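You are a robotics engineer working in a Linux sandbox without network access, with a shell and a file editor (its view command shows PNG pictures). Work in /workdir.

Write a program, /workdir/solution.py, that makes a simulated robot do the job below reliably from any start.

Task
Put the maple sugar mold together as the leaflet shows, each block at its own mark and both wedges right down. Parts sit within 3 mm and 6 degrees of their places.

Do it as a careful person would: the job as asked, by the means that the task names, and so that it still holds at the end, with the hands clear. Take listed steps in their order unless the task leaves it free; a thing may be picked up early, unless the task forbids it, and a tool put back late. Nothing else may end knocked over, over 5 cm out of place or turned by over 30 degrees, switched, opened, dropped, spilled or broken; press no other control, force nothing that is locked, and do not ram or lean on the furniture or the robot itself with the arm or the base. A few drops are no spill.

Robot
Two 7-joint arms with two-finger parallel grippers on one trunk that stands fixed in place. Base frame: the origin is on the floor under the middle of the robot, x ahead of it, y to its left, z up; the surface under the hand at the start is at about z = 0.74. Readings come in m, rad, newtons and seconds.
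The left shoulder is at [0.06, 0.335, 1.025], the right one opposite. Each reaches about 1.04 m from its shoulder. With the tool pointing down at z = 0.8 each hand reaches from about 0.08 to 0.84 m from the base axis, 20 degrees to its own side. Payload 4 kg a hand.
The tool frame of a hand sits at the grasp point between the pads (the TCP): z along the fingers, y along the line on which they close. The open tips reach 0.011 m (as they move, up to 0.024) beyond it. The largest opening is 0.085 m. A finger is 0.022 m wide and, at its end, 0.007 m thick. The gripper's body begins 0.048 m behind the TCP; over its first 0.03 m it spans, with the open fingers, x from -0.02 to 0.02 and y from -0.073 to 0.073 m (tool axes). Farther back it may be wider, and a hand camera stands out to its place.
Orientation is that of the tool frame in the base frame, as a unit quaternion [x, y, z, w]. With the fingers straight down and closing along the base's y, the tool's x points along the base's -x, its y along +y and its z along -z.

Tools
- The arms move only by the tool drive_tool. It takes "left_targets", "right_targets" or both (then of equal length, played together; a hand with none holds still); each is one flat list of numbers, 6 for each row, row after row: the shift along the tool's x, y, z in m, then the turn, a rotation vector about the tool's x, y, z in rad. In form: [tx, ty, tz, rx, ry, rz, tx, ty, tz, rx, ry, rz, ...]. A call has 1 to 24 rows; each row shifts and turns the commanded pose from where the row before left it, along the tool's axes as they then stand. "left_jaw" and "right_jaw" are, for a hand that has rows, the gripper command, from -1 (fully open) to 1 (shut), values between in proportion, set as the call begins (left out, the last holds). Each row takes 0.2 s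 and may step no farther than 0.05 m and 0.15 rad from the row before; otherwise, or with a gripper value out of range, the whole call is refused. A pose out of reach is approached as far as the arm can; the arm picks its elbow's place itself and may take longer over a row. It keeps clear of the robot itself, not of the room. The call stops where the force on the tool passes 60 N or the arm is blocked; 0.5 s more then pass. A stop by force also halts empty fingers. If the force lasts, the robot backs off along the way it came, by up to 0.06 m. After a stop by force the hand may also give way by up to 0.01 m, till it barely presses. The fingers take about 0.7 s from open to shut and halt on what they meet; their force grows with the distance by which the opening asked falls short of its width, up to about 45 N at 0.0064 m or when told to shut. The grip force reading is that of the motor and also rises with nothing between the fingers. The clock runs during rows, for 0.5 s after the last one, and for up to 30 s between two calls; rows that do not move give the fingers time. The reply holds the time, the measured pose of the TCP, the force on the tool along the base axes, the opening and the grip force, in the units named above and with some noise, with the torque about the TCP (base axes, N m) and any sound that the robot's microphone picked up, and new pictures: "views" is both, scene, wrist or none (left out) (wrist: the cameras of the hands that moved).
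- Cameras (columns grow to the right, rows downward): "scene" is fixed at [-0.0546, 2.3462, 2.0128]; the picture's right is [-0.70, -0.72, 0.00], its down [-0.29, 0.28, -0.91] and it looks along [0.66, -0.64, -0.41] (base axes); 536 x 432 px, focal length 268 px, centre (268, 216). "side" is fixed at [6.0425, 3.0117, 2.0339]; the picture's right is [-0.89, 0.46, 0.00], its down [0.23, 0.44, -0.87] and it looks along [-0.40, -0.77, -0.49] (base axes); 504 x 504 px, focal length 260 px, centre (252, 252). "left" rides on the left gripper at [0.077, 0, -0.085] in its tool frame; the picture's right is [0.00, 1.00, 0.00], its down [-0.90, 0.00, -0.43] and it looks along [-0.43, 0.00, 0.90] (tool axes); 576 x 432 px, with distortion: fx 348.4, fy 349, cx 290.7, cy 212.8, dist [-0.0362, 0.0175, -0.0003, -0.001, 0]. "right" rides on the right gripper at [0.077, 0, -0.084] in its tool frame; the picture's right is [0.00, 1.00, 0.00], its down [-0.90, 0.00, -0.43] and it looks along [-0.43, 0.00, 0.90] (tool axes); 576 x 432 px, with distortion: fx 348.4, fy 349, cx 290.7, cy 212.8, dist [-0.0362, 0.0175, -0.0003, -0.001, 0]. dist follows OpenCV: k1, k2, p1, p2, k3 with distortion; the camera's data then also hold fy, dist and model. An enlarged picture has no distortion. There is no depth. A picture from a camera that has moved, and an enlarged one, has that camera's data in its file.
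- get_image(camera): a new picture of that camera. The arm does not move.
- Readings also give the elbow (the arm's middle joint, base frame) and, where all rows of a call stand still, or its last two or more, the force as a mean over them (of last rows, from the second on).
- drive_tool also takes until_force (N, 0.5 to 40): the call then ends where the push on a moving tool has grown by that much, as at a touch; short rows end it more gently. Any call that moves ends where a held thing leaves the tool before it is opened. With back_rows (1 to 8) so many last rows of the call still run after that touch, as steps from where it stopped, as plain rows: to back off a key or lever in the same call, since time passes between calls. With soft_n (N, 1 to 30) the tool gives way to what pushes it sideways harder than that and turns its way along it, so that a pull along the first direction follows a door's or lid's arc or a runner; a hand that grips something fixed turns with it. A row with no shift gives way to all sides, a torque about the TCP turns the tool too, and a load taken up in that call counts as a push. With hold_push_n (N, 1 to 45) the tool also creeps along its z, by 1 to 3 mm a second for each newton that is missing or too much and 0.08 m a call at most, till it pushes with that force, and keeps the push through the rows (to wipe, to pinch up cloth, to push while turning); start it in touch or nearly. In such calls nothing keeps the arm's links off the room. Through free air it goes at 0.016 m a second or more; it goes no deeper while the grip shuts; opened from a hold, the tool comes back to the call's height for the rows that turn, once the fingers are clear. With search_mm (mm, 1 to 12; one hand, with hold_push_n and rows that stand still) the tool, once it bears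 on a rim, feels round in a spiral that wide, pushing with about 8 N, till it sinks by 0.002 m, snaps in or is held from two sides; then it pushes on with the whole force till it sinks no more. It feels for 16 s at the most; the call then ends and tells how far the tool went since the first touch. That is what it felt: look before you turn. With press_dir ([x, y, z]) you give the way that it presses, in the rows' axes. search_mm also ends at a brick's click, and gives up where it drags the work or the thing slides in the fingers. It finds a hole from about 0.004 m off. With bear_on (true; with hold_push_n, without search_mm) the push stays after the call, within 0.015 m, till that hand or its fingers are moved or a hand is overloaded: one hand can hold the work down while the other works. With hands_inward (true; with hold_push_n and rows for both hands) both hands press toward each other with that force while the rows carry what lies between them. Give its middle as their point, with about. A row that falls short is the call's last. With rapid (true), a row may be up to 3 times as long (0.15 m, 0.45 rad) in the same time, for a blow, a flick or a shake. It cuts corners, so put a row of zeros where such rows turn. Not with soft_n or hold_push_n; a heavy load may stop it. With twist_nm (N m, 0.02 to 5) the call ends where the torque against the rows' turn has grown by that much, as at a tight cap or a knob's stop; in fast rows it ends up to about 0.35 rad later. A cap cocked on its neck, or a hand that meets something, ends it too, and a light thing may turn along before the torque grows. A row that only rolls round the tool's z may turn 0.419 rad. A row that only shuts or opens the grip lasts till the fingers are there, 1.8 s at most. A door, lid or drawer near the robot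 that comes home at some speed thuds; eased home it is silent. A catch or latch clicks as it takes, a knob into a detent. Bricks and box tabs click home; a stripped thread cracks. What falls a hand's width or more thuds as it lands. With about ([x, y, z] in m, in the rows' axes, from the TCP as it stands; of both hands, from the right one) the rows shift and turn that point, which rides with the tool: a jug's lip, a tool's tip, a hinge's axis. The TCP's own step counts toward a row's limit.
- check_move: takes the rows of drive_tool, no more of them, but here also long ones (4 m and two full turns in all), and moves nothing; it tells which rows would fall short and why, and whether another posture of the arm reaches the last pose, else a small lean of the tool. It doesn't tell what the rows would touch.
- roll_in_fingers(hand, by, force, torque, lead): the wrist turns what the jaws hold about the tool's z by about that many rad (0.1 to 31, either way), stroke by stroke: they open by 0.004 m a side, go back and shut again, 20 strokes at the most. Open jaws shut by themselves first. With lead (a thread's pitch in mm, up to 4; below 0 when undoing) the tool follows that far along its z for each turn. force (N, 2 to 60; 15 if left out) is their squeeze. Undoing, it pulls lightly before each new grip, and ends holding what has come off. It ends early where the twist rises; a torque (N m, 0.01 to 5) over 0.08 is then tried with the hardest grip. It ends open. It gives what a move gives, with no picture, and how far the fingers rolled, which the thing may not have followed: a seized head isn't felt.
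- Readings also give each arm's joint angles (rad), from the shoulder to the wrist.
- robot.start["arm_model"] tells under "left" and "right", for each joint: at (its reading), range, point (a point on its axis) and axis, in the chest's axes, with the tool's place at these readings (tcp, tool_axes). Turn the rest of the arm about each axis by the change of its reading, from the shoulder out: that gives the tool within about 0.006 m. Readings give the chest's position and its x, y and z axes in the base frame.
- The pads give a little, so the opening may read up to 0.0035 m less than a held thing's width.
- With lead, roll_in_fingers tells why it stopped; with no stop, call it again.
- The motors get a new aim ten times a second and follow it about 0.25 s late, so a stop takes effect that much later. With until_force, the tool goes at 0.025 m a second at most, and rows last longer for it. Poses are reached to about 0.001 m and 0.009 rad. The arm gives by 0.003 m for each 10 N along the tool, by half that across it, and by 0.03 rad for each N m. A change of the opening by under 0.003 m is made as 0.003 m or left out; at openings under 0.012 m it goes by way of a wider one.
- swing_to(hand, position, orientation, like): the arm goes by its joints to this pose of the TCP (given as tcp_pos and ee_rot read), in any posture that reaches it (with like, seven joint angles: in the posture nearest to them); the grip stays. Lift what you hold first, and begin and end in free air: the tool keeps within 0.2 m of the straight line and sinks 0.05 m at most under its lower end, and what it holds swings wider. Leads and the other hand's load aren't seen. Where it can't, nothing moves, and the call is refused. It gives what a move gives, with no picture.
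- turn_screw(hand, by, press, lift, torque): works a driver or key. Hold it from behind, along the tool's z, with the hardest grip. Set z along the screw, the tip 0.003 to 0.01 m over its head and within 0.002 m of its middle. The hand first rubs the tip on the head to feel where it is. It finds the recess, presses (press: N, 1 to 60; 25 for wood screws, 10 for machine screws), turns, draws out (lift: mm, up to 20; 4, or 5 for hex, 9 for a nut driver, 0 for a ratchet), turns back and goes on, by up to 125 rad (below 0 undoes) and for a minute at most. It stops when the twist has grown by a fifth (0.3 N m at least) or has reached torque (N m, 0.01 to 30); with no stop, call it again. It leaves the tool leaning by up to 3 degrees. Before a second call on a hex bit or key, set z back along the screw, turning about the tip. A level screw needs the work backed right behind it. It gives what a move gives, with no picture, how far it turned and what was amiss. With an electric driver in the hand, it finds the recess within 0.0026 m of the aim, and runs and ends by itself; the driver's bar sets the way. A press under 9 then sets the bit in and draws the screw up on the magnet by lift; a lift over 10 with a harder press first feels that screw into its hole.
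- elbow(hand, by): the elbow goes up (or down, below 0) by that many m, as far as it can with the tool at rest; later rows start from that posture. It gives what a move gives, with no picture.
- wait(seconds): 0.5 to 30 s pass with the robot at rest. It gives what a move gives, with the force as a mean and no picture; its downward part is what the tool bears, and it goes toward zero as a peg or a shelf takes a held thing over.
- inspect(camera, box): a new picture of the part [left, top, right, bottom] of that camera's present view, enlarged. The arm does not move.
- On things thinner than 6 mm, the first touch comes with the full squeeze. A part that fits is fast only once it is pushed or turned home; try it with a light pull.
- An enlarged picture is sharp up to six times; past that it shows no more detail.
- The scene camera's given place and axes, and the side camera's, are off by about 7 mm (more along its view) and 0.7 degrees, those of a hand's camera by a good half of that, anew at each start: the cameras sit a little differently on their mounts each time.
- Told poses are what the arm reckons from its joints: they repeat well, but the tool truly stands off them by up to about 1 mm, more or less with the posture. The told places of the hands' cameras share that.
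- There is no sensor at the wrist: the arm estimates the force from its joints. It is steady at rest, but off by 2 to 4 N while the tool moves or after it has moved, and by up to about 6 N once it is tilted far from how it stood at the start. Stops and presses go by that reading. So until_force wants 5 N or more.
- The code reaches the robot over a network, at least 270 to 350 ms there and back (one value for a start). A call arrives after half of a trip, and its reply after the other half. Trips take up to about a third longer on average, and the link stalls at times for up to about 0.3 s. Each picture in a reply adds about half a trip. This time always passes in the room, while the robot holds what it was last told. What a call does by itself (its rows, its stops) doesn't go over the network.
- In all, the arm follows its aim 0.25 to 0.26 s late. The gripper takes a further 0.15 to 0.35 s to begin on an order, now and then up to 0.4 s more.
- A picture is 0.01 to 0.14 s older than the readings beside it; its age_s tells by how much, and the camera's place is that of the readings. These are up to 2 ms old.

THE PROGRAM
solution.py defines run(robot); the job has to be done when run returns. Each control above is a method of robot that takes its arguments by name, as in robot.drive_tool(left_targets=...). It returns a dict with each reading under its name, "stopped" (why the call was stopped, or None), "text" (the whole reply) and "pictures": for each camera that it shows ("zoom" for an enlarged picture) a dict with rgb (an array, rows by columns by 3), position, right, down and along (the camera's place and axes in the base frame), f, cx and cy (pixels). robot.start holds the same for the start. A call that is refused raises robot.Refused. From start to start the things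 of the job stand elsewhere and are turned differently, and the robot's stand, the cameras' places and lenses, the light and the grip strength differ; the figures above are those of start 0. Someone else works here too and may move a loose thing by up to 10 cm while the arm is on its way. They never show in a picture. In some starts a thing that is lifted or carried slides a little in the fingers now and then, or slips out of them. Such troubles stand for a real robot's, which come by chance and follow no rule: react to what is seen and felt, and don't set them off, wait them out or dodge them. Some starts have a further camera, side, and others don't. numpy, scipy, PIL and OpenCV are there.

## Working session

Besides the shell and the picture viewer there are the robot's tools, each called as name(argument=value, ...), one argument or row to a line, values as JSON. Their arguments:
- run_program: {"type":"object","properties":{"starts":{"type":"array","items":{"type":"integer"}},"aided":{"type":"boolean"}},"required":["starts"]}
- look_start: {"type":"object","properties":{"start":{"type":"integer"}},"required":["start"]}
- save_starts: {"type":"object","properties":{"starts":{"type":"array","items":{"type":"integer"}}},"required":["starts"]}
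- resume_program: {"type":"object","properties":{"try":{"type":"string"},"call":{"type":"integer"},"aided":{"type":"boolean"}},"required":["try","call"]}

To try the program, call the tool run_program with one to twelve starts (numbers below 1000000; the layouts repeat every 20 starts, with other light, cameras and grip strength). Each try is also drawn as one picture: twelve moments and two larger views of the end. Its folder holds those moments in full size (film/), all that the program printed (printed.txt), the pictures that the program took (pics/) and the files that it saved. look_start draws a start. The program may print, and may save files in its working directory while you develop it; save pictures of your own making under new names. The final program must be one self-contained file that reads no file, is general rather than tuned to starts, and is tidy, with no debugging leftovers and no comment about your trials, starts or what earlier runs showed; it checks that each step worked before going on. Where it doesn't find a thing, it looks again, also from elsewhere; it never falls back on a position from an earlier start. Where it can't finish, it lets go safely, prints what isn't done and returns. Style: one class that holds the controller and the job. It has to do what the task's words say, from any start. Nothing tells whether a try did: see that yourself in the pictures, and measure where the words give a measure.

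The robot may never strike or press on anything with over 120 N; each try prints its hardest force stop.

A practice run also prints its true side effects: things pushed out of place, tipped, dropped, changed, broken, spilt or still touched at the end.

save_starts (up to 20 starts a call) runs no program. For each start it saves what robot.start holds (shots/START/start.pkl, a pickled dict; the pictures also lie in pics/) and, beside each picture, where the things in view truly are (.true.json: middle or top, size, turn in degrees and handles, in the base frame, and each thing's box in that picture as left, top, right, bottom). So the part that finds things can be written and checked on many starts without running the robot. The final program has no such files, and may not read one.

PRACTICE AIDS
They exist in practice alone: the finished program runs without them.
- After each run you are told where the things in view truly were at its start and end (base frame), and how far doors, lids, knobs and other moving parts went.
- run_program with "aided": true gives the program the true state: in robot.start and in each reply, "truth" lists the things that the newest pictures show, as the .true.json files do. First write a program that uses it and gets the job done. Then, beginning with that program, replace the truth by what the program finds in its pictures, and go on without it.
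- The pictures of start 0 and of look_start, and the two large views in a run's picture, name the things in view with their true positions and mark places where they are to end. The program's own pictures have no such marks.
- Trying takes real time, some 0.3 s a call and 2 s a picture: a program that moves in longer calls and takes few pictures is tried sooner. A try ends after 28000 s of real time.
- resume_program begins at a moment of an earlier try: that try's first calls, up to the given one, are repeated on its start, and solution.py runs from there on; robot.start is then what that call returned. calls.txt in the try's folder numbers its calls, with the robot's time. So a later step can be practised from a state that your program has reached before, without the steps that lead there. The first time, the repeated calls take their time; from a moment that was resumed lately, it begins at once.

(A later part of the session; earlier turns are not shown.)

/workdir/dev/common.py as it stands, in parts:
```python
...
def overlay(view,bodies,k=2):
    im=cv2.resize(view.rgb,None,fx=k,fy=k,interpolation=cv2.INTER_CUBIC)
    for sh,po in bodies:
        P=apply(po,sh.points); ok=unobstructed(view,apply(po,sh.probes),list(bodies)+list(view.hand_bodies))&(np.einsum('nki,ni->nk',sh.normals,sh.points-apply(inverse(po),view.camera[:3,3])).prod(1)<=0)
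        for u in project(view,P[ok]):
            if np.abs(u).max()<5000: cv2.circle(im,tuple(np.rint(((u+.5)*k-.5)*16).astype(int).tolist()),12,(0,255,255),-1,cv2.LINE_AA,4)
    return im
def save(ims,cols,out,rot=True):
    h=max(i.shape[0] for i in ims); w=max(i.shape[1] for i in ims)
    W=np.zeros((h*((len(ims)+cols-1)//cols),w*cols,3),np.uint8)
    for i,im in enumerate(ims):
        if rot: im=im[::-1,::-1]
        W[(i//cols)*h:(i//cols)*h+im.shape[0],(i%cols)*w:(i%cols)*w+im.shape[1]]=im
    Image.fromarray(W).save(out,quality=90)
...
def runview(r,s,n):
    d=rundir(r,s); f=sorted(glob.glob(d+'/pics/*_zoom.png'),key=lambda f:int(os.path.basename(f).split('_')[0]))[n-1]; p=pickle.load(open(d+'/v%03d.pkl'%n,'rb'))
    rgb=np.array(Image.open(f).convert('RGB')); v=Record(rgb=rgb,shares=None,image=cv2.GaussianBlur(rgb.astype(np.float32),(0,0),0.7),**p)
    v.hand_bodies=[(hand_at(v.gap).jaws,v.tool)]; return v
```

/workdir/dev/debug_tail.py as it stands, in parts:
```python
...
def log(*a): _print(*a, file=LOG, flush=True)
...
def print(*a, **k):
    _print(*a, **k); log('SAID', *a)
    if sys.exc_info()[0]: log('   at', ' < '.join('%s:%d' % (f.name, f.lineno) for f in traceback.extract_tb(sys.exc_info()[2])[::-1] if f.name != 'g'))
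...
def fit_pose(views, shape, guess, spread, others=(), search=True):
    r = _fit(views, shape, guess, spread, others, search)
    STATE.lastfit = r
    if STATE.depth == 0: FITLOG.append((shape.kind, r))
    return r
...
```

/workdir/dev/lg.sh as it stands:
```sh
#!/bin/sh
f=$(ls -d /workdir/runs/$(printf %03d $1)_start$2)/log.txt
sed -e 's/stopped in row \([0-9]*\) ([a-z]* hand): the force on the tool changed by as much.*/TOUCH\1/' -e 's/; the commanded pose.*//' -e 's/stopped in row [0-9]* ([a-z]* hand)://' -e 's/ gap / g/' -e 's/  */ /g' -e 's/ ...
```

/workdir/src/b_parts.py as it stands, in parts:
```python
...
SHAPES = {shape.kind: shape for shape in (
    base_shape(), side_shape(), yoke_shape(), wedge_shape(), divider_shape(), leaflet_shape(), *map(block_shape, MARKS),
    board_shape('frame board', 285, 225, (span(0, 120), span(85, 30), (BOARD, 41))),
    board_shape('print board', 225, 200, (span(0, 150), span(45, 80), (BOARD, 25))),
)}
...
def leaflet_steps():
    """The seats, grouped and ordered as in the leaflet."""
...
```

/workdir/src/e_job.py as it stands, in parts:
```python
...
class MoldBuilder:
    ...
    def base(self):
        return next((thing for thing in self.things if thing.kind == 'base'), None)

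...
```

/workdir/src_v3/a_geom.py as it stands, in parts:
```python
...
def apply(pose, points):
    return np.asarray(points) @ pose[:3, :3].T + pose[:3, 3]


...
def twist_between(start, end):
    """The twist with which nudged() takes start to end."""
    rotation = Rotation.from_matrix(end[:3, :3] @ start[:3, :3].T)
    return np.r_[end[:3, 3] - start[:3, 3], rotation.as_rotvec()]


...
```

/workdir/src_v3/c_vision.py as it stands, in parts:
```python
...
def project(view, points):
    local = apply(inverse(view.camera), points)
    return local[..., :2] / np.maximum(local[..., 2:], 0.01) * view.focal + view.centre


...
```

save_starts(
  starts=[28,100,101,102,103,104,105,106,107,108,109,110,111,112,113,114,115,116,117,118],
)

```text
shots/28: start.pkl, pics/000_scene.true.json, pics/000_right.true.json, pics/000_left.true.json, pics/000_side.true.json
shots/100: start.pkl, pics/000_scene.true.json, pics/000_right.true.json, pics/000_left.true.json, pics/000_side.true.json
shots/101: start.pkl, pics/000_scene.true.json, pics/000_right.true.json, pics/000_left.true.json, pics/000_side.true.json
shots/102: start.pkl, pics/000_scene.true.json, pics/000_right.true.json, pics/000_left.true.json, pics/000_side.true.json
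shots/103: start.pkl, pics/000_scene.true.json, pics/000_right.true.json, pics/000_left.true.json, pics/000_side.true.json
shots/104: start.pkl, pics/000_scene.true.json, pics/000_right.true.json, pics/000_left.true.json, pics/000_side.true.json
shots/105: start.pkl, pics/000_scene.true.json, pics/000_right.true.json, pics/000_left.true.json, pics/000_side.true.json
shots/106: start.pkl, pics/000_scene.true.json, pics/000_right.true.json, pics/000_left.true.json, pics/000_side.true.json
shots/107: start.pkl, pics/000_scene.true.json, pics/000_right.true.json, pics/000_left.true.json, pics/000_side.true.json
shots/108: start.pkl, pics/000_scene.true.json, pics/000_right.true.json, pics/000_left.true.json, pics/000_side.true.json
shots/109: start.pkl, pics/000_scene.true.json, pics/000_right.true.json, pics/000_left.true.json, pics/000_side.true.json
shots/110: start.pkl, pics/000_scene.true.json, pics/000_right.true.json, pics/000_left.true.json, pics/000_side.true.json
shots/111: start.pkl, pics/000_scene.true.json, pics/000_right.true.json, pics/000_left.true.json, pics/000_side.true.json
shots/112: start.pkl, pics/000_scene.true.json, pics/000_right.true.json, pics/000_left.true.json, pics/000_side.true.json
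shots/113: start.pkl, pics/000_scene.true.json, pics/000_right.true.json, pics/000_left.true.json, pics/000_side.true.json
shots/114: start.pkl, pics/000_scene.true.json, pics/000_right.true.json, pics/000_left.true.json, pics/000_side.true.json
shots/115: start.pkl, pics/000_scene.true.json, pics/000_right.true.json, pics/000_left.true.json, pics/000_side.true.json
shots/116: start.pkl, pics/000_scene.true.json, pics/000_right.true.json, pics/000_left.true.json, pics/000_side.true.json
shots/117: start.pkl, pics/000_scene.true.json, pics/000_right.true.json, pics/000_left.true.json, pics/000_side.true.json
shots/118: start.pkl, pics/000_scene.true.json, pics/000_right.true.json, pics/000_left.true.json, pics/000_side.true.json
```

```bash
cd /workdir && python - <<'EOF'
import pickle,glob,numpy as np
np.set_printoptions(precision=2,suppress=True,linewidth=190)
for f in sorted(glob.glob('/workdir/shots/*/start.pkl'),key=lambda f:int(f.split('/')[-2])):
    n=int(f.split('/')[-2])
    if n<20 and n!=13: continue
    s=pickle.load(open(f,'rb')); print(n,np.array(s['left_joint angles']),np.array(s['left_elbow']),np.array(s['right_joint angles']),np.array(s['right_elbow']))
EOF
```

```text
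13 [ 0.3   0.37 -0.37  1.29  0.13  1.5   2.49] [0.21 0.29 1.42] [ 0.69  0.67  1.31  1.57 -0.65  1.41 -2.46] [ 0.27 -0.17  1.35]
28 [ 2.4  -0.87  1.45  1.68  0.86  1.59  2.15] [0.3  0.54 1.3 ] [ 0.14  0.41 -0.57  1.46  0.22  1.35  2.42] [ 0.22 -0.31  1.41]
100 [-0.13  0.35 -0.44  1.55  0.15  1.28  2.81] [0.2  0.35 1.42] [-0.47  0.5  -1.06  1.48  0.44  1.41  2.54] [ 0.23 -0.43  1.4 ]
101 [-0.12  0.53 -0.69  1.44  0.34  1.29  2.54] [0.26 0.36 1.39] [-0.34  0.52 -0.92  1.49  0.42  1.34  2.52] [ 0.25 -0.41  1.39]
102 [ 0.22  0.63 -0.51  1.17  0.3   1.41  2.45] [0.3  0.28 1.37] [ 2.05 -0.61  1.4   1.62  0.6   1.62  2.49] [ 0.18 -0.53  1.37]
103 [ 0.17  0.61 -0.5   1.28  0.29  1.32  2.48] [0.3  0.3  1.37] [-0.88  0.64 -1.59  1.6   0.64  1.56  2.43] [ 0.21 -0.53  1.37]
104 [-0.9   0.43 -0.04  1.45  0.02  1.26 -2.28] [0.16 0.47 1.41] [ 0.27  0.38 -0.4   1.38  0.14  1.41  2.48] [ 0.21 -0.29  1.42]
105 [ 0.14  0.33 -0.46  1.51  0.15  1.34  2.53] [0.19 0.32 1.42] [-0.57  0.58 -1.22  1.56  0.56  1.39  2.44] [ 0.25 -0.46  1.38]
106 [-0.17  0.47 -0.74  1.34  0.32  1.44  2.58] [0.24 0.37 1.4 ] [-0.18  0.57 -0.83  1.45  0.43  1.31  2.46] [ 0.28 -0.38  1.38]
107 [ 0.01  0.3  -0.6   1.45  0.17  1.44  2.53] [0.18 0.33 1.43] [-0.52  0.39 -1.25  1.56  0.37  1.46  2.4 ] [ 0.19 -0.42  1.42]
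108 [-0.5   0.59 -0.95  1.51  0.49  1.3   2.63] [0.26 0.45 1.38] [-0.17  0.57 -0.83  1.43  0.43  1.33  2.46] [ 0.28 -0.38  1.38]
109 [-0.15  0.56 -0.78  1.46  0.4   1.28  2.48] [0.28 0.37 1.38] [-0.27  0.5  -0.89  1.35  0.38  1.47  2.54] [ 0.25 -0.39  1.4 ]
110 [ 0.07  0.58 -0.62  1.26  0.33  1.4   2.48] [0.29 0.32 1.38] [ 0.57  0.67  1.26  1.5  -0.64  1.44 -2.43] [ 0.29 -0.2   1.35]
111 [-0.18  0.34 -0.85  1.48  0.26  1.44  2.46] [0.19 0.36 1.42] [-0.08  0.55 -0.73  1.33  0.36  1.4   2.5 ] [ 0.27 -0.35  1.39]
112 [-0.05  0.29 -0.64  1.5   0.17  1.41  2.55] [0.18 0.34 1.43] [-0.5   0.46 -0.96  1.62  0.39  1.27  2.61] [ 0.22 -0.42  1.4 ]
113 [-0.01  0.28 -0.58  1.49  0.16  1.42  2.56] [0.17 0.34 1.43] [-0.52  0.64 -0.98  1.43  0.53  1.35  2.67] [ 0.27 -0.46  1.37]
114 [ 0.    0.53 -0.63  1.29  0.31  1.41  2.53] [0.27 0.34 1.39] [-0.06  0.34 -0.73  1.41  0.22  1.48  2.48] [ 0.19 -0.34  1.42]
115 [-0.11  0.53 -0.74  1.37  0.35  1.38  2.52] [0.27 0.36 1.39] [-0.37  0.53 -1.03  1.4   0.45  1.46  2.5 ] [ 0.25 -0.41  1.39]
116 [-0.27  0.59 -0.92  1.5   0.48  1.29  2.44] [0.28 0.4  1.38] [-0.2   0.3  -0.81  1.51  0.21  1.43  2.52] [ 0.18 -0.36  1.43]
117 [ 0.04  0.48 -0.46  1.37  0.21  1.34  2.63] [0.25 0.33 1.4 ] [-0.67  0.68 -1.2   1.42  0.64  1.46  2.62] [ 0.26 -0.5   1.36]
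118 [-0.12  0.47 -0.65  1.4   0.29  1.36  2.6 ] [0.25 0.36 1.4 ] [-0.54  0.59 -1.25  1.47  0.56  1.48  2.43] [ 0.25 -0.46  1.38]
```

```bash
cd /workdir && python - <<'EOF'
import re,glob,numpy as np
np.set_printoptions(precision=1,suppress=True,linewidth=190)
for d in sorted(glob.glob('runs/02[01]_*')):
    out=d
    for h in 'lr':
        Q=np.array([[float(x) for x in m.split()] for m in re.findall(r'drive t\d+ %s .* q \[([^\]]*)\]'%h,open(d+'/log.txt').read())])
        out+=' | %s %s %s'%(h,Q.min(0)[[0,1,2,4]],Q.max(0)[[0,1,2,4]])
    print(out)
EOF
dev/lg.sh 21 28 | sed -n 1320,1380p | cut -c1-170
```

```text
runs/020_start1 | l [-0.7  0.1 -0.8 -0.3] [0.8 1.  0.4 0.6] | r [-1.4  0.2 -1.5 -0.2] [0.7 1.  0.2 0.7]
runs/020_start10 | l [-0.5  0.1 -0.4 -0.5] [1.2 1.2 0.6 0.2] | r [-1.3  0.1 -1.5 -0.4] [0.8 1.1 0.4 0.8]
runs/020_start16 | l [-0.4  0.1 -0.4 -0.6] [1.  1.1 1.2 0.3] | r [-0.8  0.1 -0.9 -0.4] [0.9 1.  0.5 0.6]
runs/020_start17 | l [-1.1  0.1 -1.  -0.7] [0.9 1.1 0.8 0.6] | r [-1.3  0.1 -1.5 -0.1] [0.7 1.  0.2 0.7]
runs/020_start22 | l [-0.6  0.1 -0.6 -1.5] [1.4 1.1 1.7 0.4] | r [-1.3  0.1 -1.8 -0.8] [0.9 1.1 0.7 0.8]
runs/020_start4 | l [-1.1  0.1 -1.1 -1. ] [0.7 1.2 0.4 0.7] | r [-1.3  0.1 -1.3 -1.2] [1.  1.1 0.8 0.8]
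runs/020_start5 | l [-1.   0.1 -0.8 -0.4] [0.7 1.1 0.5 0.4] | r [-1.   0.1 -1.  -0.1] [0.6 1.  0.2 0.7]
runs/020_start6 | l [-0.5  0.1 -0.6 -0.6] [0.8 1.1 0.7 0.4] | r [-1.3  0.1 -1.3 -0.4] [0.6 1.1 0.5 0.7]
runs/021_start28 | l [ 1.5 -1.6  1.1 -0.2] [3.1 0.1 2.6 1.5] | r [-1.   0.1 -1.1 -0.7] [1.1 1.2 1.2 1.5]
runs/021_start29 | l [-0.8  0.1 -0.8 -0.8] [1.5 1.2 1.5 0.5] | r [-1.   0.1 -1.  -1. ] [1.4 1.2 1.4 0.7]
runs/021_start33 | l [-1.3  0.1 -1.2 -0.3] [1.1 1.  0.4 0.7] | r [-1.3  0.3 -1.7 -0.1] [0.5 1.1 0.3 0.9]
runs/021_start34 | l [-1.   0.1 -1.  -0.3] [0.6 1.2 0.4 0.6] | r [-1.4  0.3 -1.5  0.2] [ 0.5  1.2 -0.2  0.9]
runs/021_start35 | l [-1.3  0.1 -1.2 -0.3] [0.9 1.1 0.4 0.7] | r [-1.3  0.2 -1.7  0.1] [ 0.5  1.  -0.1  0.7]
runs/021_start36 | l [-0.7  0.1 -0.8 -0.7] [1.  1.1 0.8 0.5] | r [-1.4  0.1 -1.6 -0.3] [0.8 1.1 0.3 0.8]
runs/021_start38 | l [-0.3  0.1 -0.4 -0.4] [1.1 1.  0.6 0.3] | r [-1.4  0.1 -1.8 -0.2] [0.7 1.1 0.3 0.8]
runs/021_start39 | l [-1.4  0.1 -1.6 -0.2] [0.9 1.2 0.2 0.9] | r [-1.3  0.3 -1.7  0.2] [ 0.5  1.1 -0.2  1. ]
runs/021_start42 | l [-1.4  0.1 -1.9 -0.2] [0.9 1.2 0.3 0.9] | r [-1.3  0.1 -1.2 -0.6] [1.  1.  0.6 0.8]
CHOOSE wedge left ['star-end wedge'] cost 1.33 tip [0. -0. 46.5] dir [0. -0. -1.] w 22 [44. 32.] lean [0. 0.] of 2892 0.2s
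 drive t1270 l 16 err [0.14 -1.16 -0.66 -0.18 0.19 -0.3 ] F [-0.3 1.9 1.6] g43.5 q [2.7 -1.2 2. 0.8 1. 1.6 -0.2] est 0.1 el [0.41 0.5 1.2 ] 
 pic 109 left
 see wedge 0.95 100 n2 [-0.29 -1.4 -2.03 0.42 0.27 0.16]
 drive t1274 l 4 err [0. 0.31 -0.73 -0.02 0.02 -0.11] F [-0.9 1.3 1.4] g43.5 
 pic 110 left
 see wedge 0.90 108 n1 [0.67 0.07 1.06 0.11 0.05 0.13]
 drive t1277 l 1 err [0.44 -0.07 -0.09 -0.13 -0.14 -0.13] F [-1.3 0.3 1.2] g43.5 
 drive t1279 l 8 err [0.18 -0.02 -0.39 -0.13 -0.14 -0.13] F [-1.5 0.9 1.2] g43.5 uf9 
 drive t1281 l 1 err [-0.06 -0.02 0.79 -0.1 -0.12 -0.22] F [-1. 0.7 1.7] g22.1 
 drive t1283 l 6 err [0.55 0.19 1.03 -0.08 -0.09 -0.17] F [-0.8 1.8 0.1] g22.1 
 pic 111 left
 see wedge 0.90 157 n1 [-0.09 -0.45 -1.15 -0.02 -1.25 -0.2 ]
CHECKPOINT 1274
 CHECK left h (row 13: joint 1 at its end (1 is at the shoulder); short by 0.015 m and 0.087 rad; another posture of the arm reaches the last pose) of 16
 CHECK left h (row 15: joint 1 at its end (1 is at the shoulder); short by 0.022 m and 0.122 rad; another posture of the arm reaches the last pose) of 19
CHOOSE wedge left ['star-end wedge'] cost 0.01 tip [-0.58 1.16 48.34] dir [0. -0.02 -1. ] w 22 [32.] lean [1.] of 4 0.0s
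 drive t1291 l 15 err [0.77 0.27 -0.53 0.18 0.04 -0.19] F [-2. 1.3 0.8] g22.1 q [3.1 -0.6 2.3 1.7 0.5 1. -2.6] est -2.2 el [0.31 0.33 1.37] 
 pic 112 left
 see wedge 0.93 144 n1 [-0.2 0.34 1.18 -0.41 0.47 -0.28]
 see base 0.80 1575 n2 [0.77 -0.83 -0.18 -0.03 0.05 0.01] yoke 0.61 247
 offset [-0.03 -2.14 58.43] [0.51 -1.83 58.64]
 drive t1294 l 2 err [-0.12 -0.32 -0.16 -0.04 -0. -0.16] F [-1.7 1.4 0.6] g22.1 
 pic 113 left
 see wedge 0.95 144 n1 [-0.05 0.1 0.48 -0.26 0. -0.28]
 see base 0.80 1507 n2 [-0.08 -0.19 -0.07 -0.02 -0.02 -0.05] yoke 0.62 242
 offset [0.04 1.01 46.41] [0.12 1.48 46.52]
 drive t1298 l 1 err [-0.02 -0.57 -0.43 0.13 -0.04 0.21] F [-1.4 1.6 1.2] g22.1 
 drive t1303 l 24 err [0.01 -0.54 1.26 0.2 0.21 0.21] F [-2. 1.4 3.8] g22.1 uf8 
 drive t1306 l 16 err [0.42 -0.27 17.37 0.13 0.12 0.21] F [-1.1 1.2 2.9] g22.1 uf8 TOUCH11
 pic 114 left
 see wedge 0.94 132 n1 [-0.12 0.4 0.19 0.29 0.13 -0.15]
 see base 0.80 1441 n2 [-0.24 0.04 0.04 -0. 0. 0.01] yoke 0.66 244
 offset [-0.65 -0.69 39.37] [-0.42 -0.23 39.54]
 drive t1310 l 1 err [0.1 0.33 0.06 -0.08 0.06 -0.4 ] F [-1.2 1.2 1. ] g22.1 
 pic 115 left
 see wedge 0.95 144 n1 [0.12 -0.27 0.08 -0.38 -0.13 0.01]
 see base 0.80 1501 n2 [0.05 -0.05 0.12 -0. -0.01 0.03] yoke 0.62 244
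 offset [-0.06 0.68 45.7 ] [0.07 1.26 45.84]
 drive t1313 l 1 err [0.25 -0.11 -0.43 -0.04 0.04 0.17] F [-0.9 1.3 1.1] g22.1 
 drive t1319 l 24 err [-0.41 -0.38 1.56 -0.05 0.2 0.17] F [-1.8 1.3 3.1] g22.1 uf8 
 drive t1322 l 16 err [0.19 -0.11 17.67 -0.04 0.04 0.17] F [-1.9 1.9 2.6] g22.1 uf8 TOUCH12
 pic 116 left
 see wedge 0.94 132 n1 [-0.07 0.11 -0.01 0.13 0.08 0.06]
 see base 0.79 1443 n2 [0.07 -0.02 0.24 -0. -0. 0.01] yoke 0.60 245
 offset [-0.14 0.23 39.36] [0.11 0.46 39.47]
 drive t1325 l 1 err [-0.07 0.48 -0.28 0.08 0.12 -0.25] F [-2. 2. 2.2] g22.1 
 pic 117 left
 see wedge 0.95 144 n1 [0.06 -0.13 0.02 -0.18 -0.04 -0.02]
 see base 0.80 1498 n2 [-0. 0.18 -0.06 0.01 -0. -0.03] yoke 0.59 243
 offset [-0.02 0.4 45.47] [0.16 0.48 45.54]
 drive t1329 l 1 err [-0.17 -0.11 -0.59 -0.02 0.17 -0.05] F [-2.1 1.9 1.8] g22.1 
 drive t1334 l 24 err [-0.23 0.02 1.4 0.08 -0.23 -0.05] F [-2.3 1.3 3.7] g22.1 uf8 
 drive t1338 l 16 err [0.17 0.19 17.61 0. -0.32 -0.21] F [-1.3 1.1 1.1] g22.1 uf8 TOUCH12
 pic 118 left
 see wedge 0.94 133 n1 [-0.11 0.33 0.07 0.31 0.09 -0.03]
 see base 0.79 1457 n2 [-0.09 -0.28 0.16 -0. 0. -0. ] yoke 0.62 244
 offset [-0.73 -0.37 39.44] [-0.49 -0.07 39.58]
SAID Setback: the star-end wedge does not go in.
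 at insert:1601 < set_in:1607 < deliver:1529 < advance:1722 < build:1745
CHECKPOINT 1305
```

```bash
cd /workdir && dev/lg.sh 21 28 | sed -n '948,1094p' | grep -v "drive\|CHECK " | cut -c1-170; echo ......;  dev/lg.sh 21 28 | sed -n '1380,$p' | grep -v "drive\|CHECK \|pic\|see \|offset" | cut -c1-170
```

```text
CHOOSE none of 1798 3.7s
PASS 5.0s none
CHOOSE yoke left [] cost 0.61 tip [0. -2.99 23.84] dir [0. -0.26 -0.97] w 22 [44.] lean [9.] of 388 0.0s
 pic 73 left
 see yoke 0.94 230 n3 [0.52 -1.25 -2.31 0.23 -0.06 -0.35]
 pic 74 left
 see yoke 0.95 228 n1 [0.13 0.24 0.3 -0.01 -0.04 0.11]
 pic 75 left
 see yoke 0.86 159 n1 [0.81 0.04 1.38 0.41 -0.64 -0.19]
CHECKPOINT 899
CHOOSE none of 1 0.0s
PASS 1.0s none
PUT_DOWN
CHOOSE yoke left [] cost 2.25 tip [0.35 -2.33 22.2 ] dir [-0. -0.25 -0.97] w 22 [34.] lean [14.] of 162 0.1s
CHECKPOINT 905
RECOVER
 pic 76 left
 pic 77 left
 pic 78 left
 check ed-edge side None 0.00 0 [0. 0. 0.] [0. 0. 0.]
 check in-edge side None 0.00 0 [0. 0. 0.] [0. 0. 0.]
 check ter the tree None 0.00 0 [0. 0. 0.] [0. 0. 0.]
 check ter the star None 0.00 0 [0. 0. 0.] [0. 0. 0.]
 check er the heart None 0.00 0 [0. 0. 0.] [0. 0. 0.]
 check tree block None 0.00 0 [0. 0. 0.] [0. 0. 0.]
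 check heart block None 0.00 0 [0. 0. 0.] [0. 0. 0.]
 check star block None 0.00 0 [0. 0. 0.] [0. 0. 0.]
STOCK 0s missing {} lost False table 0.7399
CHECKPOINT 920
CHOOSE none of 2000 4.1s
PASS 3.8s yoke left [] cost 0.97 tip [0. -9.4 23.73] dir [0. 0.26 -0.97] w 22 [44.] lean [15.] 
 -> yoke right ['tree-end yoke'] cost 2.73 tip [0. 49.76 35.26] dir [0. -0.26 -0.97] w 22 [32.] lean [15.] 
 at [0.42 0.25 0.87] [array([-0.01, -0.33, -0.94]), array([-0.06, 0.19, -0.98])]
CHOOSE yoke left [] cost 0.97 tip [0. -9.4 23.73] dir [0. 0.26 -0.97] w 22 [44.] lean [15.] of 1 0.0s
 pic 79 left
 see yoke 0.97 300 n3 [-0.76 -0.26 0.02 0.14 0.18 0. ]
 pic 80 left
 see yoke 0.95 300 n1 [0.18 0.08 0.11 0.07 0.08 0.04]
 pic 81 left
 see yoke 0.89 282 n1 [-0.4 -0.53 0.15 -0.08 0. -0.02]
CHECKPOINT 974
CHOOSE none of 2 0.0s
PASS 0.5s yoke left [] cost 0.00 tip [0.57 -9.6 24.52] dir [0. 0.26 -0.97] w 22 [] lean [] 
 -> yoke right ['tree-end yoke'] cost 2.79 tip [0. 55.62 33.95] dir [0. -0.26 -0.97] w 22 [32.] lean [15.] 
 at [0.46 0.24 0.85] [array([0.16, -0.34, -0.93]), array([0.09, 0.17, -0.98])]
HAND_OVER
 pic 82 left
 see yoke 0.91 281 n1 [-0.07 -0.06 -0.17 -0.05 0.14 -0.08]
 pic 83 right
 see yoke 0.89 283 n3 [-1.32 2.94 0.21 0.15 0.11 -0.04]
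 pic 84 right
 see yoke 0.88 282 n1 [-0.36 -0.2 0.15 0.01 -0.01 -0.07]
 pic 85 right
 see yoke 0.92 255 n1 [0.05 0.35 0.33 -0.06 0.22 -0.07]
CHECKPOINT 1001
CHOOSE yoke right ['star-end yoke'] cost 1.43 tip [0.48 55.73 32.78] dir [-0.01 -0.26 -0.97] w 22 [32.] lean [15.] of 2 0.0s
 pic 86 right
 see yoke 0.84 254 n1 [-0.01 0.02 0.07 -0.05 0.2 -0.01]
 see base 0.89 929 n3 [0.13 -0.27 0.57 0.02 0.03 0.04] side 0.96 75 side 0.91 199
 offset [-0.27 -0.1 43.42] [-0.02 -0.03 43.56]
 pic 87 right
 see yoke 0.85 255 n1 [-0.03 -0.23 0.05 -0.06 0.08 0.01]
 see base 0.89 760 n3 [-0.07 -0.06 -0.25 -0.02 -0.01 -0. ] side 0.91 73 side 0.90 167
 offset [-0.85 0.08 31.97] [-0.56 0.13 31.98]
 pic 88 right
 see yoke 0.84 254 n1 [0.04 0.06 -0.15 -0.04 -0.05 0. ]
 see base 0.91 535 n3 [0.1 -0.12 0.21 -0.02 0.01 0.07] side 0.82 50 side 0.96 124
 offset [-0.56 1.42 10.17] [-0.31 1.45 10.21]
 pic 89 right
 see yoke 0.87 257 n1 [0.14 0.15 -0.04 0.07 -0.27 -0.11]
 see base 0.89 448 n3 [-0.01 -0.21 0.17 0.02 -0.03 -0.04] side 0.83 52 side 0.95 91
 offset [-0.58 2.04 -0.97] [-0.27 2.18 -0.53]
 pic 90 right
 see base 0.89 1108 n3 [0.35 -0.09 -0.21 0.03 -0.01 -0.03] side 0.93 181 side 0.93 204
 check tar-end yoke True 0.78 301 [-22.7 -123.8 -1.3] [21.6 128.3 -1.3]
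SEATED star-end yoke
......
CHECKPOINT 1305
RECOVER
 check tree block None 0.95 142 [0.7 -0.3 1. ] [0.8 -0.2 1.2]
STOCK 2s missing {} lost False table 0.7399
CHECKPOINT 1322
CHOOSE wedge left ['star-end wedge'] cost 0.06 tip [0.82 0.12 46.34] dir [-0.01 0.01 -1. ] w 22 [32.] lean [1.] of 4 0.0s
SAID Setback: the star-end wedge does not go in.
 at insert:1601 < set_in:1607 < deliver:1529 < advance:1722 < build:1745
CHECKPOINT 1353
RECOVER
 check tree block None 0.95 142 [-0.7 -1.1 -0.8] [-0.6 -1. -0.5]
STOCK 3s missing {} lost False table 0.7399
CHECKPOINT 1369
PUT_DOWN
CHOOSE wedge left [] cost 2.05 tip [-0.34 2.45 49.21] dir [-0.02 -0.12 -0.99] w 22 [34.] lean [7.] of 167 0.0s
CHECKPOINT 1377
RECOVER
 check ed-edge side None 0.00 0 [0. 0. 0.] [0. 0. 0.]
 check in-edge side None 0.00 0 [0. 0. 0.] [0. 0. 0.]
 check ter the tree None 0.00 0 [0. 0. 0.] [0. 0. 0.]
 check ter the star None 0.00 0 [0. 0. 0.] [0. 0. 0.]
 check er the heart None 0.00 0 [0. 0. 0.] [0. 0. 0.]
 check tree block None 0.00 0 [0. 0. 0.] [0. 0. 0.]
 check heart block None 0.00 0 [0. 0. 0.] [0. 0. 0.]
 check star block None 0.00 0 [0. 0. 0.] [0. 0. 0.]
 check tar-end yoke None 0.00 0 [0. 0. 0.] [0. 0. 0.]
 check ree-end yoke None 0.00 0 [0. 0. 0.] [0. 0. 0.]
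STOCK 4s missing {} lost False table 0.7399
 + wedge [450.93 405.24 746.45] [122. -2. -85.] 
CHECKPOINT 1391
CHOOSE wedge left ['star-end wedge'] cost 1.62 tip [0. -0. 48.5] dir [0. -0. -1.] w 22 [44. 32.] lean [1. 0.] of 1660 0.2s
CHECKPOINT 1409
CHOOSE wedge left ['star-end wedge'] cost 0.52 tip [0.59 -0.98 50.33] dir [0.01 0. -1. ] w 22 [32.] lean [1.] of 4 0.0s
SAID Setback: the star-end wedge does not go in.
 at insert:1601 < set_in:1607 < deliver:1529 < advance:1722 < build:1745
CHECKPOINT 1440
RECOVER
 check tree block None 0.94 140 [0.4 -0.6 0.3] [0.4 -0.5 0.5]
STOCK 3s missing {} lost False table 0.7399
 + wedge [450.54 407.26 745.81] [122. 2. -83.] 
CHECKPOINT 1456
CHOOSE wedge left ['star-end wedge'] cost 0.26 tip [-1.92 3.9 52.95] dir [0.04 -0.03 -1. ] w 22 [32.] lean [3.] of 4 0.0s
CHECKPOINT 1473
PRESS_HOME
CHOOSE wedge left [] cost 0.73 tip [0. -0. 39.5] dir [0. -0. -1.] w 22 [44.] lean [0.] of 800 0.0s
 check ar-end wedge True 0.95 83 [0.1 -0.3 -1.4] [0.3 -0.2 -1.3]
SEATED star-end wedge
CHECKPOINT 1484
CHOOSE wedge right ['tree-end wedge'] cost 6.55 tip [0. -2.55 51.55] dir [0. 0.71 -0.71] w 22 [44. 32.] lean [39. 45.] of 92 0.1s
CHECKPOINT 1501
CHOOSE none of 1 0.0s
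PASS 0.7s none
PUT_DOWN
CHOOSE wedge right [] cost 5.22 tip [0.49 -2.28 52.03] dir [-0.01 0.72 -0.69] w 22 [34.] lean [46.] of 244 0.1s
CHECKPOINT 1530
RECOVER
 check ar-end wedge None 0.92 61 [0. -0. 0.1] [0.1 -0. 0.1]
STOCK 3s missing {} lost False table 0.7399
CHECKPOINT 1545
CHOOSE none of 996 0.3s
PASS 4.1s none
CHOOSE wedge right [] cost 0.71 tip [0. -0. 34.5] dir [0. -0. -1.] w 22 [44.] lean [0.] of 800 0.1s
CHECKPOINT 1594
CHOOSE none of 0 0.0s
PASS 0.9s none
PUT_DOWN
CHOOSE wedge right [] cost 1.21 tip [-0.26 0.31 34.33] dir [-0. 0.01 -1. ] w 22 [34.] lean [0.] of 177 0.0s
CHECKPOINT 1600
RECOVER
STOCK 3s missing {} lost False table 0.7399
CHECKPOINT 1614
CHOOSE none of 1030 0.5s
PASS 3.9s none
CHOOSE wedge right [] cost 0.71 tip [0. -0. 34.5] dir [0. -0. -1.] w 22 [44.] lean [1.] of 800 0.0s
CHECKPOINT 1658
CHOOSE none of 0 0.0s
PASS 0.9s none
PUT_DOWN
CHOOSE wedge right [] cost 1.23 tip [-0.54 -0.33 34.47] dir [0.02 0.01 -1. ] w 22 [34.] lean [2.] of 184 0.0s
CHECKPOINT 1664
RECOVER
STOCK 3s missing {} lost False table 0.7399
CHECKPOINT 1678
CHOOSE none of 1104 0.5s
PASS 3.8s none
CHOOSE wedge right [] cost 0.71 tip [0. -0. 39.5] dir [0. -0. -1.] w 22 [44.] lean [0.] of 800 0.0s
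CHECKPOINT 1722
CHOOSE none of 0 0.0s
PASS 0.9s none
PUT_DOWN
CHOOSE wedge right [] cost 1.29 tip [0.91 0.4 39.63] dir [-0.01 -0.01 -1. ] w 22 [34.] lean [1.] of 184 0.0s
CHECKPOINT 1728
RECOVER
 check tree block None 0.93 116 [0.1 -0.3 0.1] [0.2 -0.3 0.4]
 check ar-end wedge None 0.91 134 [0.1 -0.4 -0.6] [0.1 -0.3 -0.5]
STOCK 3s missing {} lost False table 0.7399
CHECKPOINT 1742
CHOOSE none of 1084 0.3s
PASS 4.3s none
CHOOSE wedge right [] cost 0.71 tip [0. -0. 34.5] dir [0. -0. -1.] w 22 [44.] lean [0.] of 800 0.1s
CHECKPOINT 1790
CHOOSE none of 0 0.0s
PASS 0.9s none
PUT_DOWN
CHOOSE wedge right [] cost 1.20 tip [0.54 0.21 34.64] dir [-0.01 -0.01 -1. ] w 22 [34.] lean [1.] of 177 0.0s
CHECKPOINT 1796
RECOVER
 check tree block None 0.92 120 [0.3 -0.4 0.2] [0.4 -0.3 0.3]
 check ar-end wedge None 0.85 111 [-0.4 0.3 0.2] [-0.3 0.3 0.3]
STOCK 4s missing {} lost False table 0.7399
CHECKPOINT 1811
CHOOSE none of 1034 0.3s
PASS 4.1s none
CHOOSE wedge right [] cost 0.71 tip [0. -0. 39.5] dir [0. -0. -1.] w 22 [44.] lean [0.] of 800 0.1s
CHECKPOINT 1859
CHOOSE none of 0 0.0s
PASS 0.9s none
PUT_DOWN
CHOOSE wedge right [] cost 1.24 tip [0.69 -0.11 40.27] dir [-0.03 -0. -1. ] w 22 [34.] lean [2.] of 175 0.0s
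CHECKPOINT 1865
RECOVER
STOCK 3s missing {} lost False table 0.7399
CHECKPOINT 1879
CHOOSE none of 1112 0.4s
PASS 4.0s none
CHOOSE wedge right [] cost 0.71 tip [0. -0. 34.5] dir [0. -0. -1.] w 22 [44.] lean [0.] of 800 0.0s
CHECKPOINT 1923
CHOOSE none of 0 0.0s
PASS 0.8s none
PUT_DOWN
CHOOSE wedge right [] cost 1.23 tip [-0.31 0.19 33.61] dir [-0. 0. -1.] w 22 [34.] lean [0.] of 183 0.0s
CHECKPOINT 1929
RECOVER
STOCK 3s missing {} lost False table 0.7399
CHECKPOINT 1944
CHOOSE none of 1096 0.5s
PASS 4.1s none
CHOOSE wedge right [] cost 0.71 tip [0. -0. 34.5] dir [0. -0. -1.] w 22 [44.] lean [1.] of 800 0.0s
CHECKPOINT 1988
CHOOSE none of 0 0.0s
PASS 0.8s none
PUT_DOWN
CHOOSE wedge right [] cost 1.25 tip [-0.34 0.15 34.87] dir [-0.01 0.01 -1. ] w 22 [34.] lean [1.] of 178 0.0s
CHECKPOINT 1994
RECOVER
STOCK 3s missing {} lost False table 0.7399
CHECKPOINT 2008
CHOOSE none of 1164 0.5s
PASS 3.9s none
CHOOSE wedge right [] cost 0.71 tip [0. -0. 34.5] dir [0. -0. -1.] w 22 [44.] lean [0.] of 800 0.0s
CHECKPOINT 2052
CHOOSE none of 0 0.0s
PASS 0.9s none
PUT_DOWN
CHOOSE wedge right [] cost 1.22 tip [-0.13 0.54 33.75] dir [0.01 0. -1. ] w 22 [34.] lean [1.] of 179 0.0s
CHECKPOINT 2058
RECOVER
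STOCK 3s missing {} lost False table 0.7399
CHECKPOINT 2073
CHOOSE none of 1096 0.5s
PASS 3.8s none
CHOOSE wedge right [] cost 0.71 tip [0. -0. 34.5] dir [0. -0. -1.] w 22 [44.] lean [0.] of 800 0.0s
CHECKPOINT 2118
CHOOSE none of 0 0.0s
PASS 0.8s none
PUT_DOWN
CHOOSE wedge right [] cost 1.21 tip [0.23 -0.21 33.8 ] dir [-0. -0.01 -1. ] w 22 [34.] lean [0.] of 164 0.0s
CHECKPOINT 2124
RECOVER
STOCK 7s missing {} lost False table 0.7399
 + wedge [457.26 -176.25 746.37] [153. -6. 84.] 
CHECKPOINT 2138
CHOOSE wedge left ['tree-end wedge'] cost 7.87 tip [0. 1.81 52.13] dir [0. -0.5 -0.87] w 22 [44. 32.] lean [55. 30.] of 184 0.5s
CHECKPOINT 2165
CHOOSE none of 1 0.0s
PASS 0.4s none
PUT_DOWN
CHOOSE none of 274 0.1s
SAID Setback: there is no place to put the wedge down.
 at put_down:1553 < deliver:1533 < advance:1722 < build:1745
CHECKPOINT 2191
RECOVER
 check ter the tree None 0.00 0 [0. 0. 0.] [0. 0. 0.]
 check tree block None 0.00 0 [0. 0. 0.] [0. 0. 0.]
 check heart block None 0.87 50 [0.2 -0.3 0.5] [0.2 -0.2 0.6]
 check ar-end wedge None 0.00 0 [0. 0. 0.] [0. 0. 0.]
 check ree-end yoke None 0.00 0 [0. 0. 0.] [0. 0. 0.]
STOCK 1s missing {} lost False table 0.7399
CHECKPOINT 2208
CHOOSE wedge left ['tree-end wedge'] cost 1.81 tip [-0.53 3.48 51.97] dir [0.07 -0.58 -0.81] w 22 [32.] lean [36.] of 1 0.0s
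CHECKPOINT 2226
PRESS_HOME
CHOOSE wedge left [] cost 1.28 tip [0. 3.39 36.34] dir [0. 0.26 -0.97] w 22 [44.] lean [15.] of 638 0.0s
 check ee-end wedge True 0.97 98 [-0.1 0.6 0.4] [0.2 1. 0.5]
SEATED tree-end wedge
CHECKPOINT 2245
 check ed-edge side True 0.59 996 [-269.8 -18.9 0.9] [270.3 17.6 1.6]
 check in-edge side True 0.79 578 [-269.7 -18.9 0.4] [270.4 17.6 1.2]
 check ter the tree True 0.88 256 [-0.2 0.1 -0.9] [0.1 0.3 -0.8]
 check ter the star True 0.88 237 [-0.3 -0.1 -1. ] [-0.1 -0. -1. ]
 check er the heart True 0.90 245 [-0.4 0.3 -1. ] [-0.2 0.3 -0.9]
 check tree block True 0.57 227 [-47.7 -48.9 0.2] [54.4 53.2 0.6]
 check heart block True 0.49 186 [-52.6 -49.3 0.8] [49.5 52.8 1.5]
 check star block True 0.43 265 [-54.5 -53.7 0.3] [47.5 48.4 1.2]
 check ar-end wedge True 0.79 206 [-0.1 0.2 0.1] [0.1 0.4 0.2]
 check tar-end yoke True 0.74 609 [-22.2 -125.3 -1. ] [22. 126.8 -0.8]
 check ree-end yoke True 0.84 661 [-23.6 -126.2 -1. ] [21.8 126.2 -0.2]
 check ee-end wedge True 0.87 233 [0.6 0.4 0.8] [0.6 0.5 0.8]
STOCK 2s missing {} lost False table 0.7399
SAID The mold is put together.
SAID seated 12 t 2665.1 cpu 216 rail 0.19 edge 0.65
```

```bash
cd /workdir && cat > /tmp/t2.py <<'EOF'
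exec(open('/workdir/dev/common.py').read())
seat=[s for s in itertools.chain(*leaflet_steps()) if s.name=='star-end yoke'][0]
ims=[]
for n in (90,112,113,114,115,116):
    v=runview(21,28,n); base=[b for b in v.bodies if b[0]=='base'][0][1]
    y=[b for b in v.bodies if b[2]=='star-end yoke'][0]; o=[(SHAPES[b[0]],b[1]) for b in v.bodies if b is not y]
    nom=base@seat.pose
    def rel(p): return twist_between(np.eye(4),inverse(nom)@p)*np.array([1e3]*3+[57]*3)
    f=fit_pose([v],SHAPES['yoke'],nom,[.002,.002,.0005,.01,.01,.02],o)
    print(n,rel(y[1]),'free',rel(f.pose),'%.2f'%f.support,f.count)
    if n in(113,114):
        im=overlay(v,[(SHAPES[b[0]],b[1]) for b in v.bodies],3); c=project(v,apply(y[1],[0,-.03,.044]))*3; c=c.astype(int)
        ims.append(im[max(c[1]-350,0):c[1]+350,max(c[0]-450,0):c[0]+450])
save(ims,2,'pics/t.jpg')
EOF
python /tmp/t2.py
```

```text
90 [-0.44 -0.64  0.04  0.02 -0.01  0.01] free [-0.99  2.38 -0.54  0.14 -0.02 -0.12] 0.86 301
112 [-0.71  0.03  0.23  0.01  0.    0.02] free [-0.69  3.9  -0.32 -0.15 -0.03  0.09] 0.91 239
113 [-0.8  -0.58  0.22  0.02  0.   -0.01] free [-0.64  3.76 -0.28 -0.26 -0.19  0.08] 0.90 241
114 [-0.85  0.41  0.25 -0.    0.   -0.14] free [-0.68  3.84 -0.34 -0.25 -0.21 -0.11] 0.92 235
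115 [-0.9  -0.21  0.23  0.01 -0.   -0.15] free [-0.74  3.8  -0.3  -0.28 -0.18 -0.12] 0.91 240
116 [-0.9  -0.01  0.23  0.    0.   -0.25] free [-0.73  3.9  -0.41 -0.19 -0.22 -0.28] 0.90 235
```

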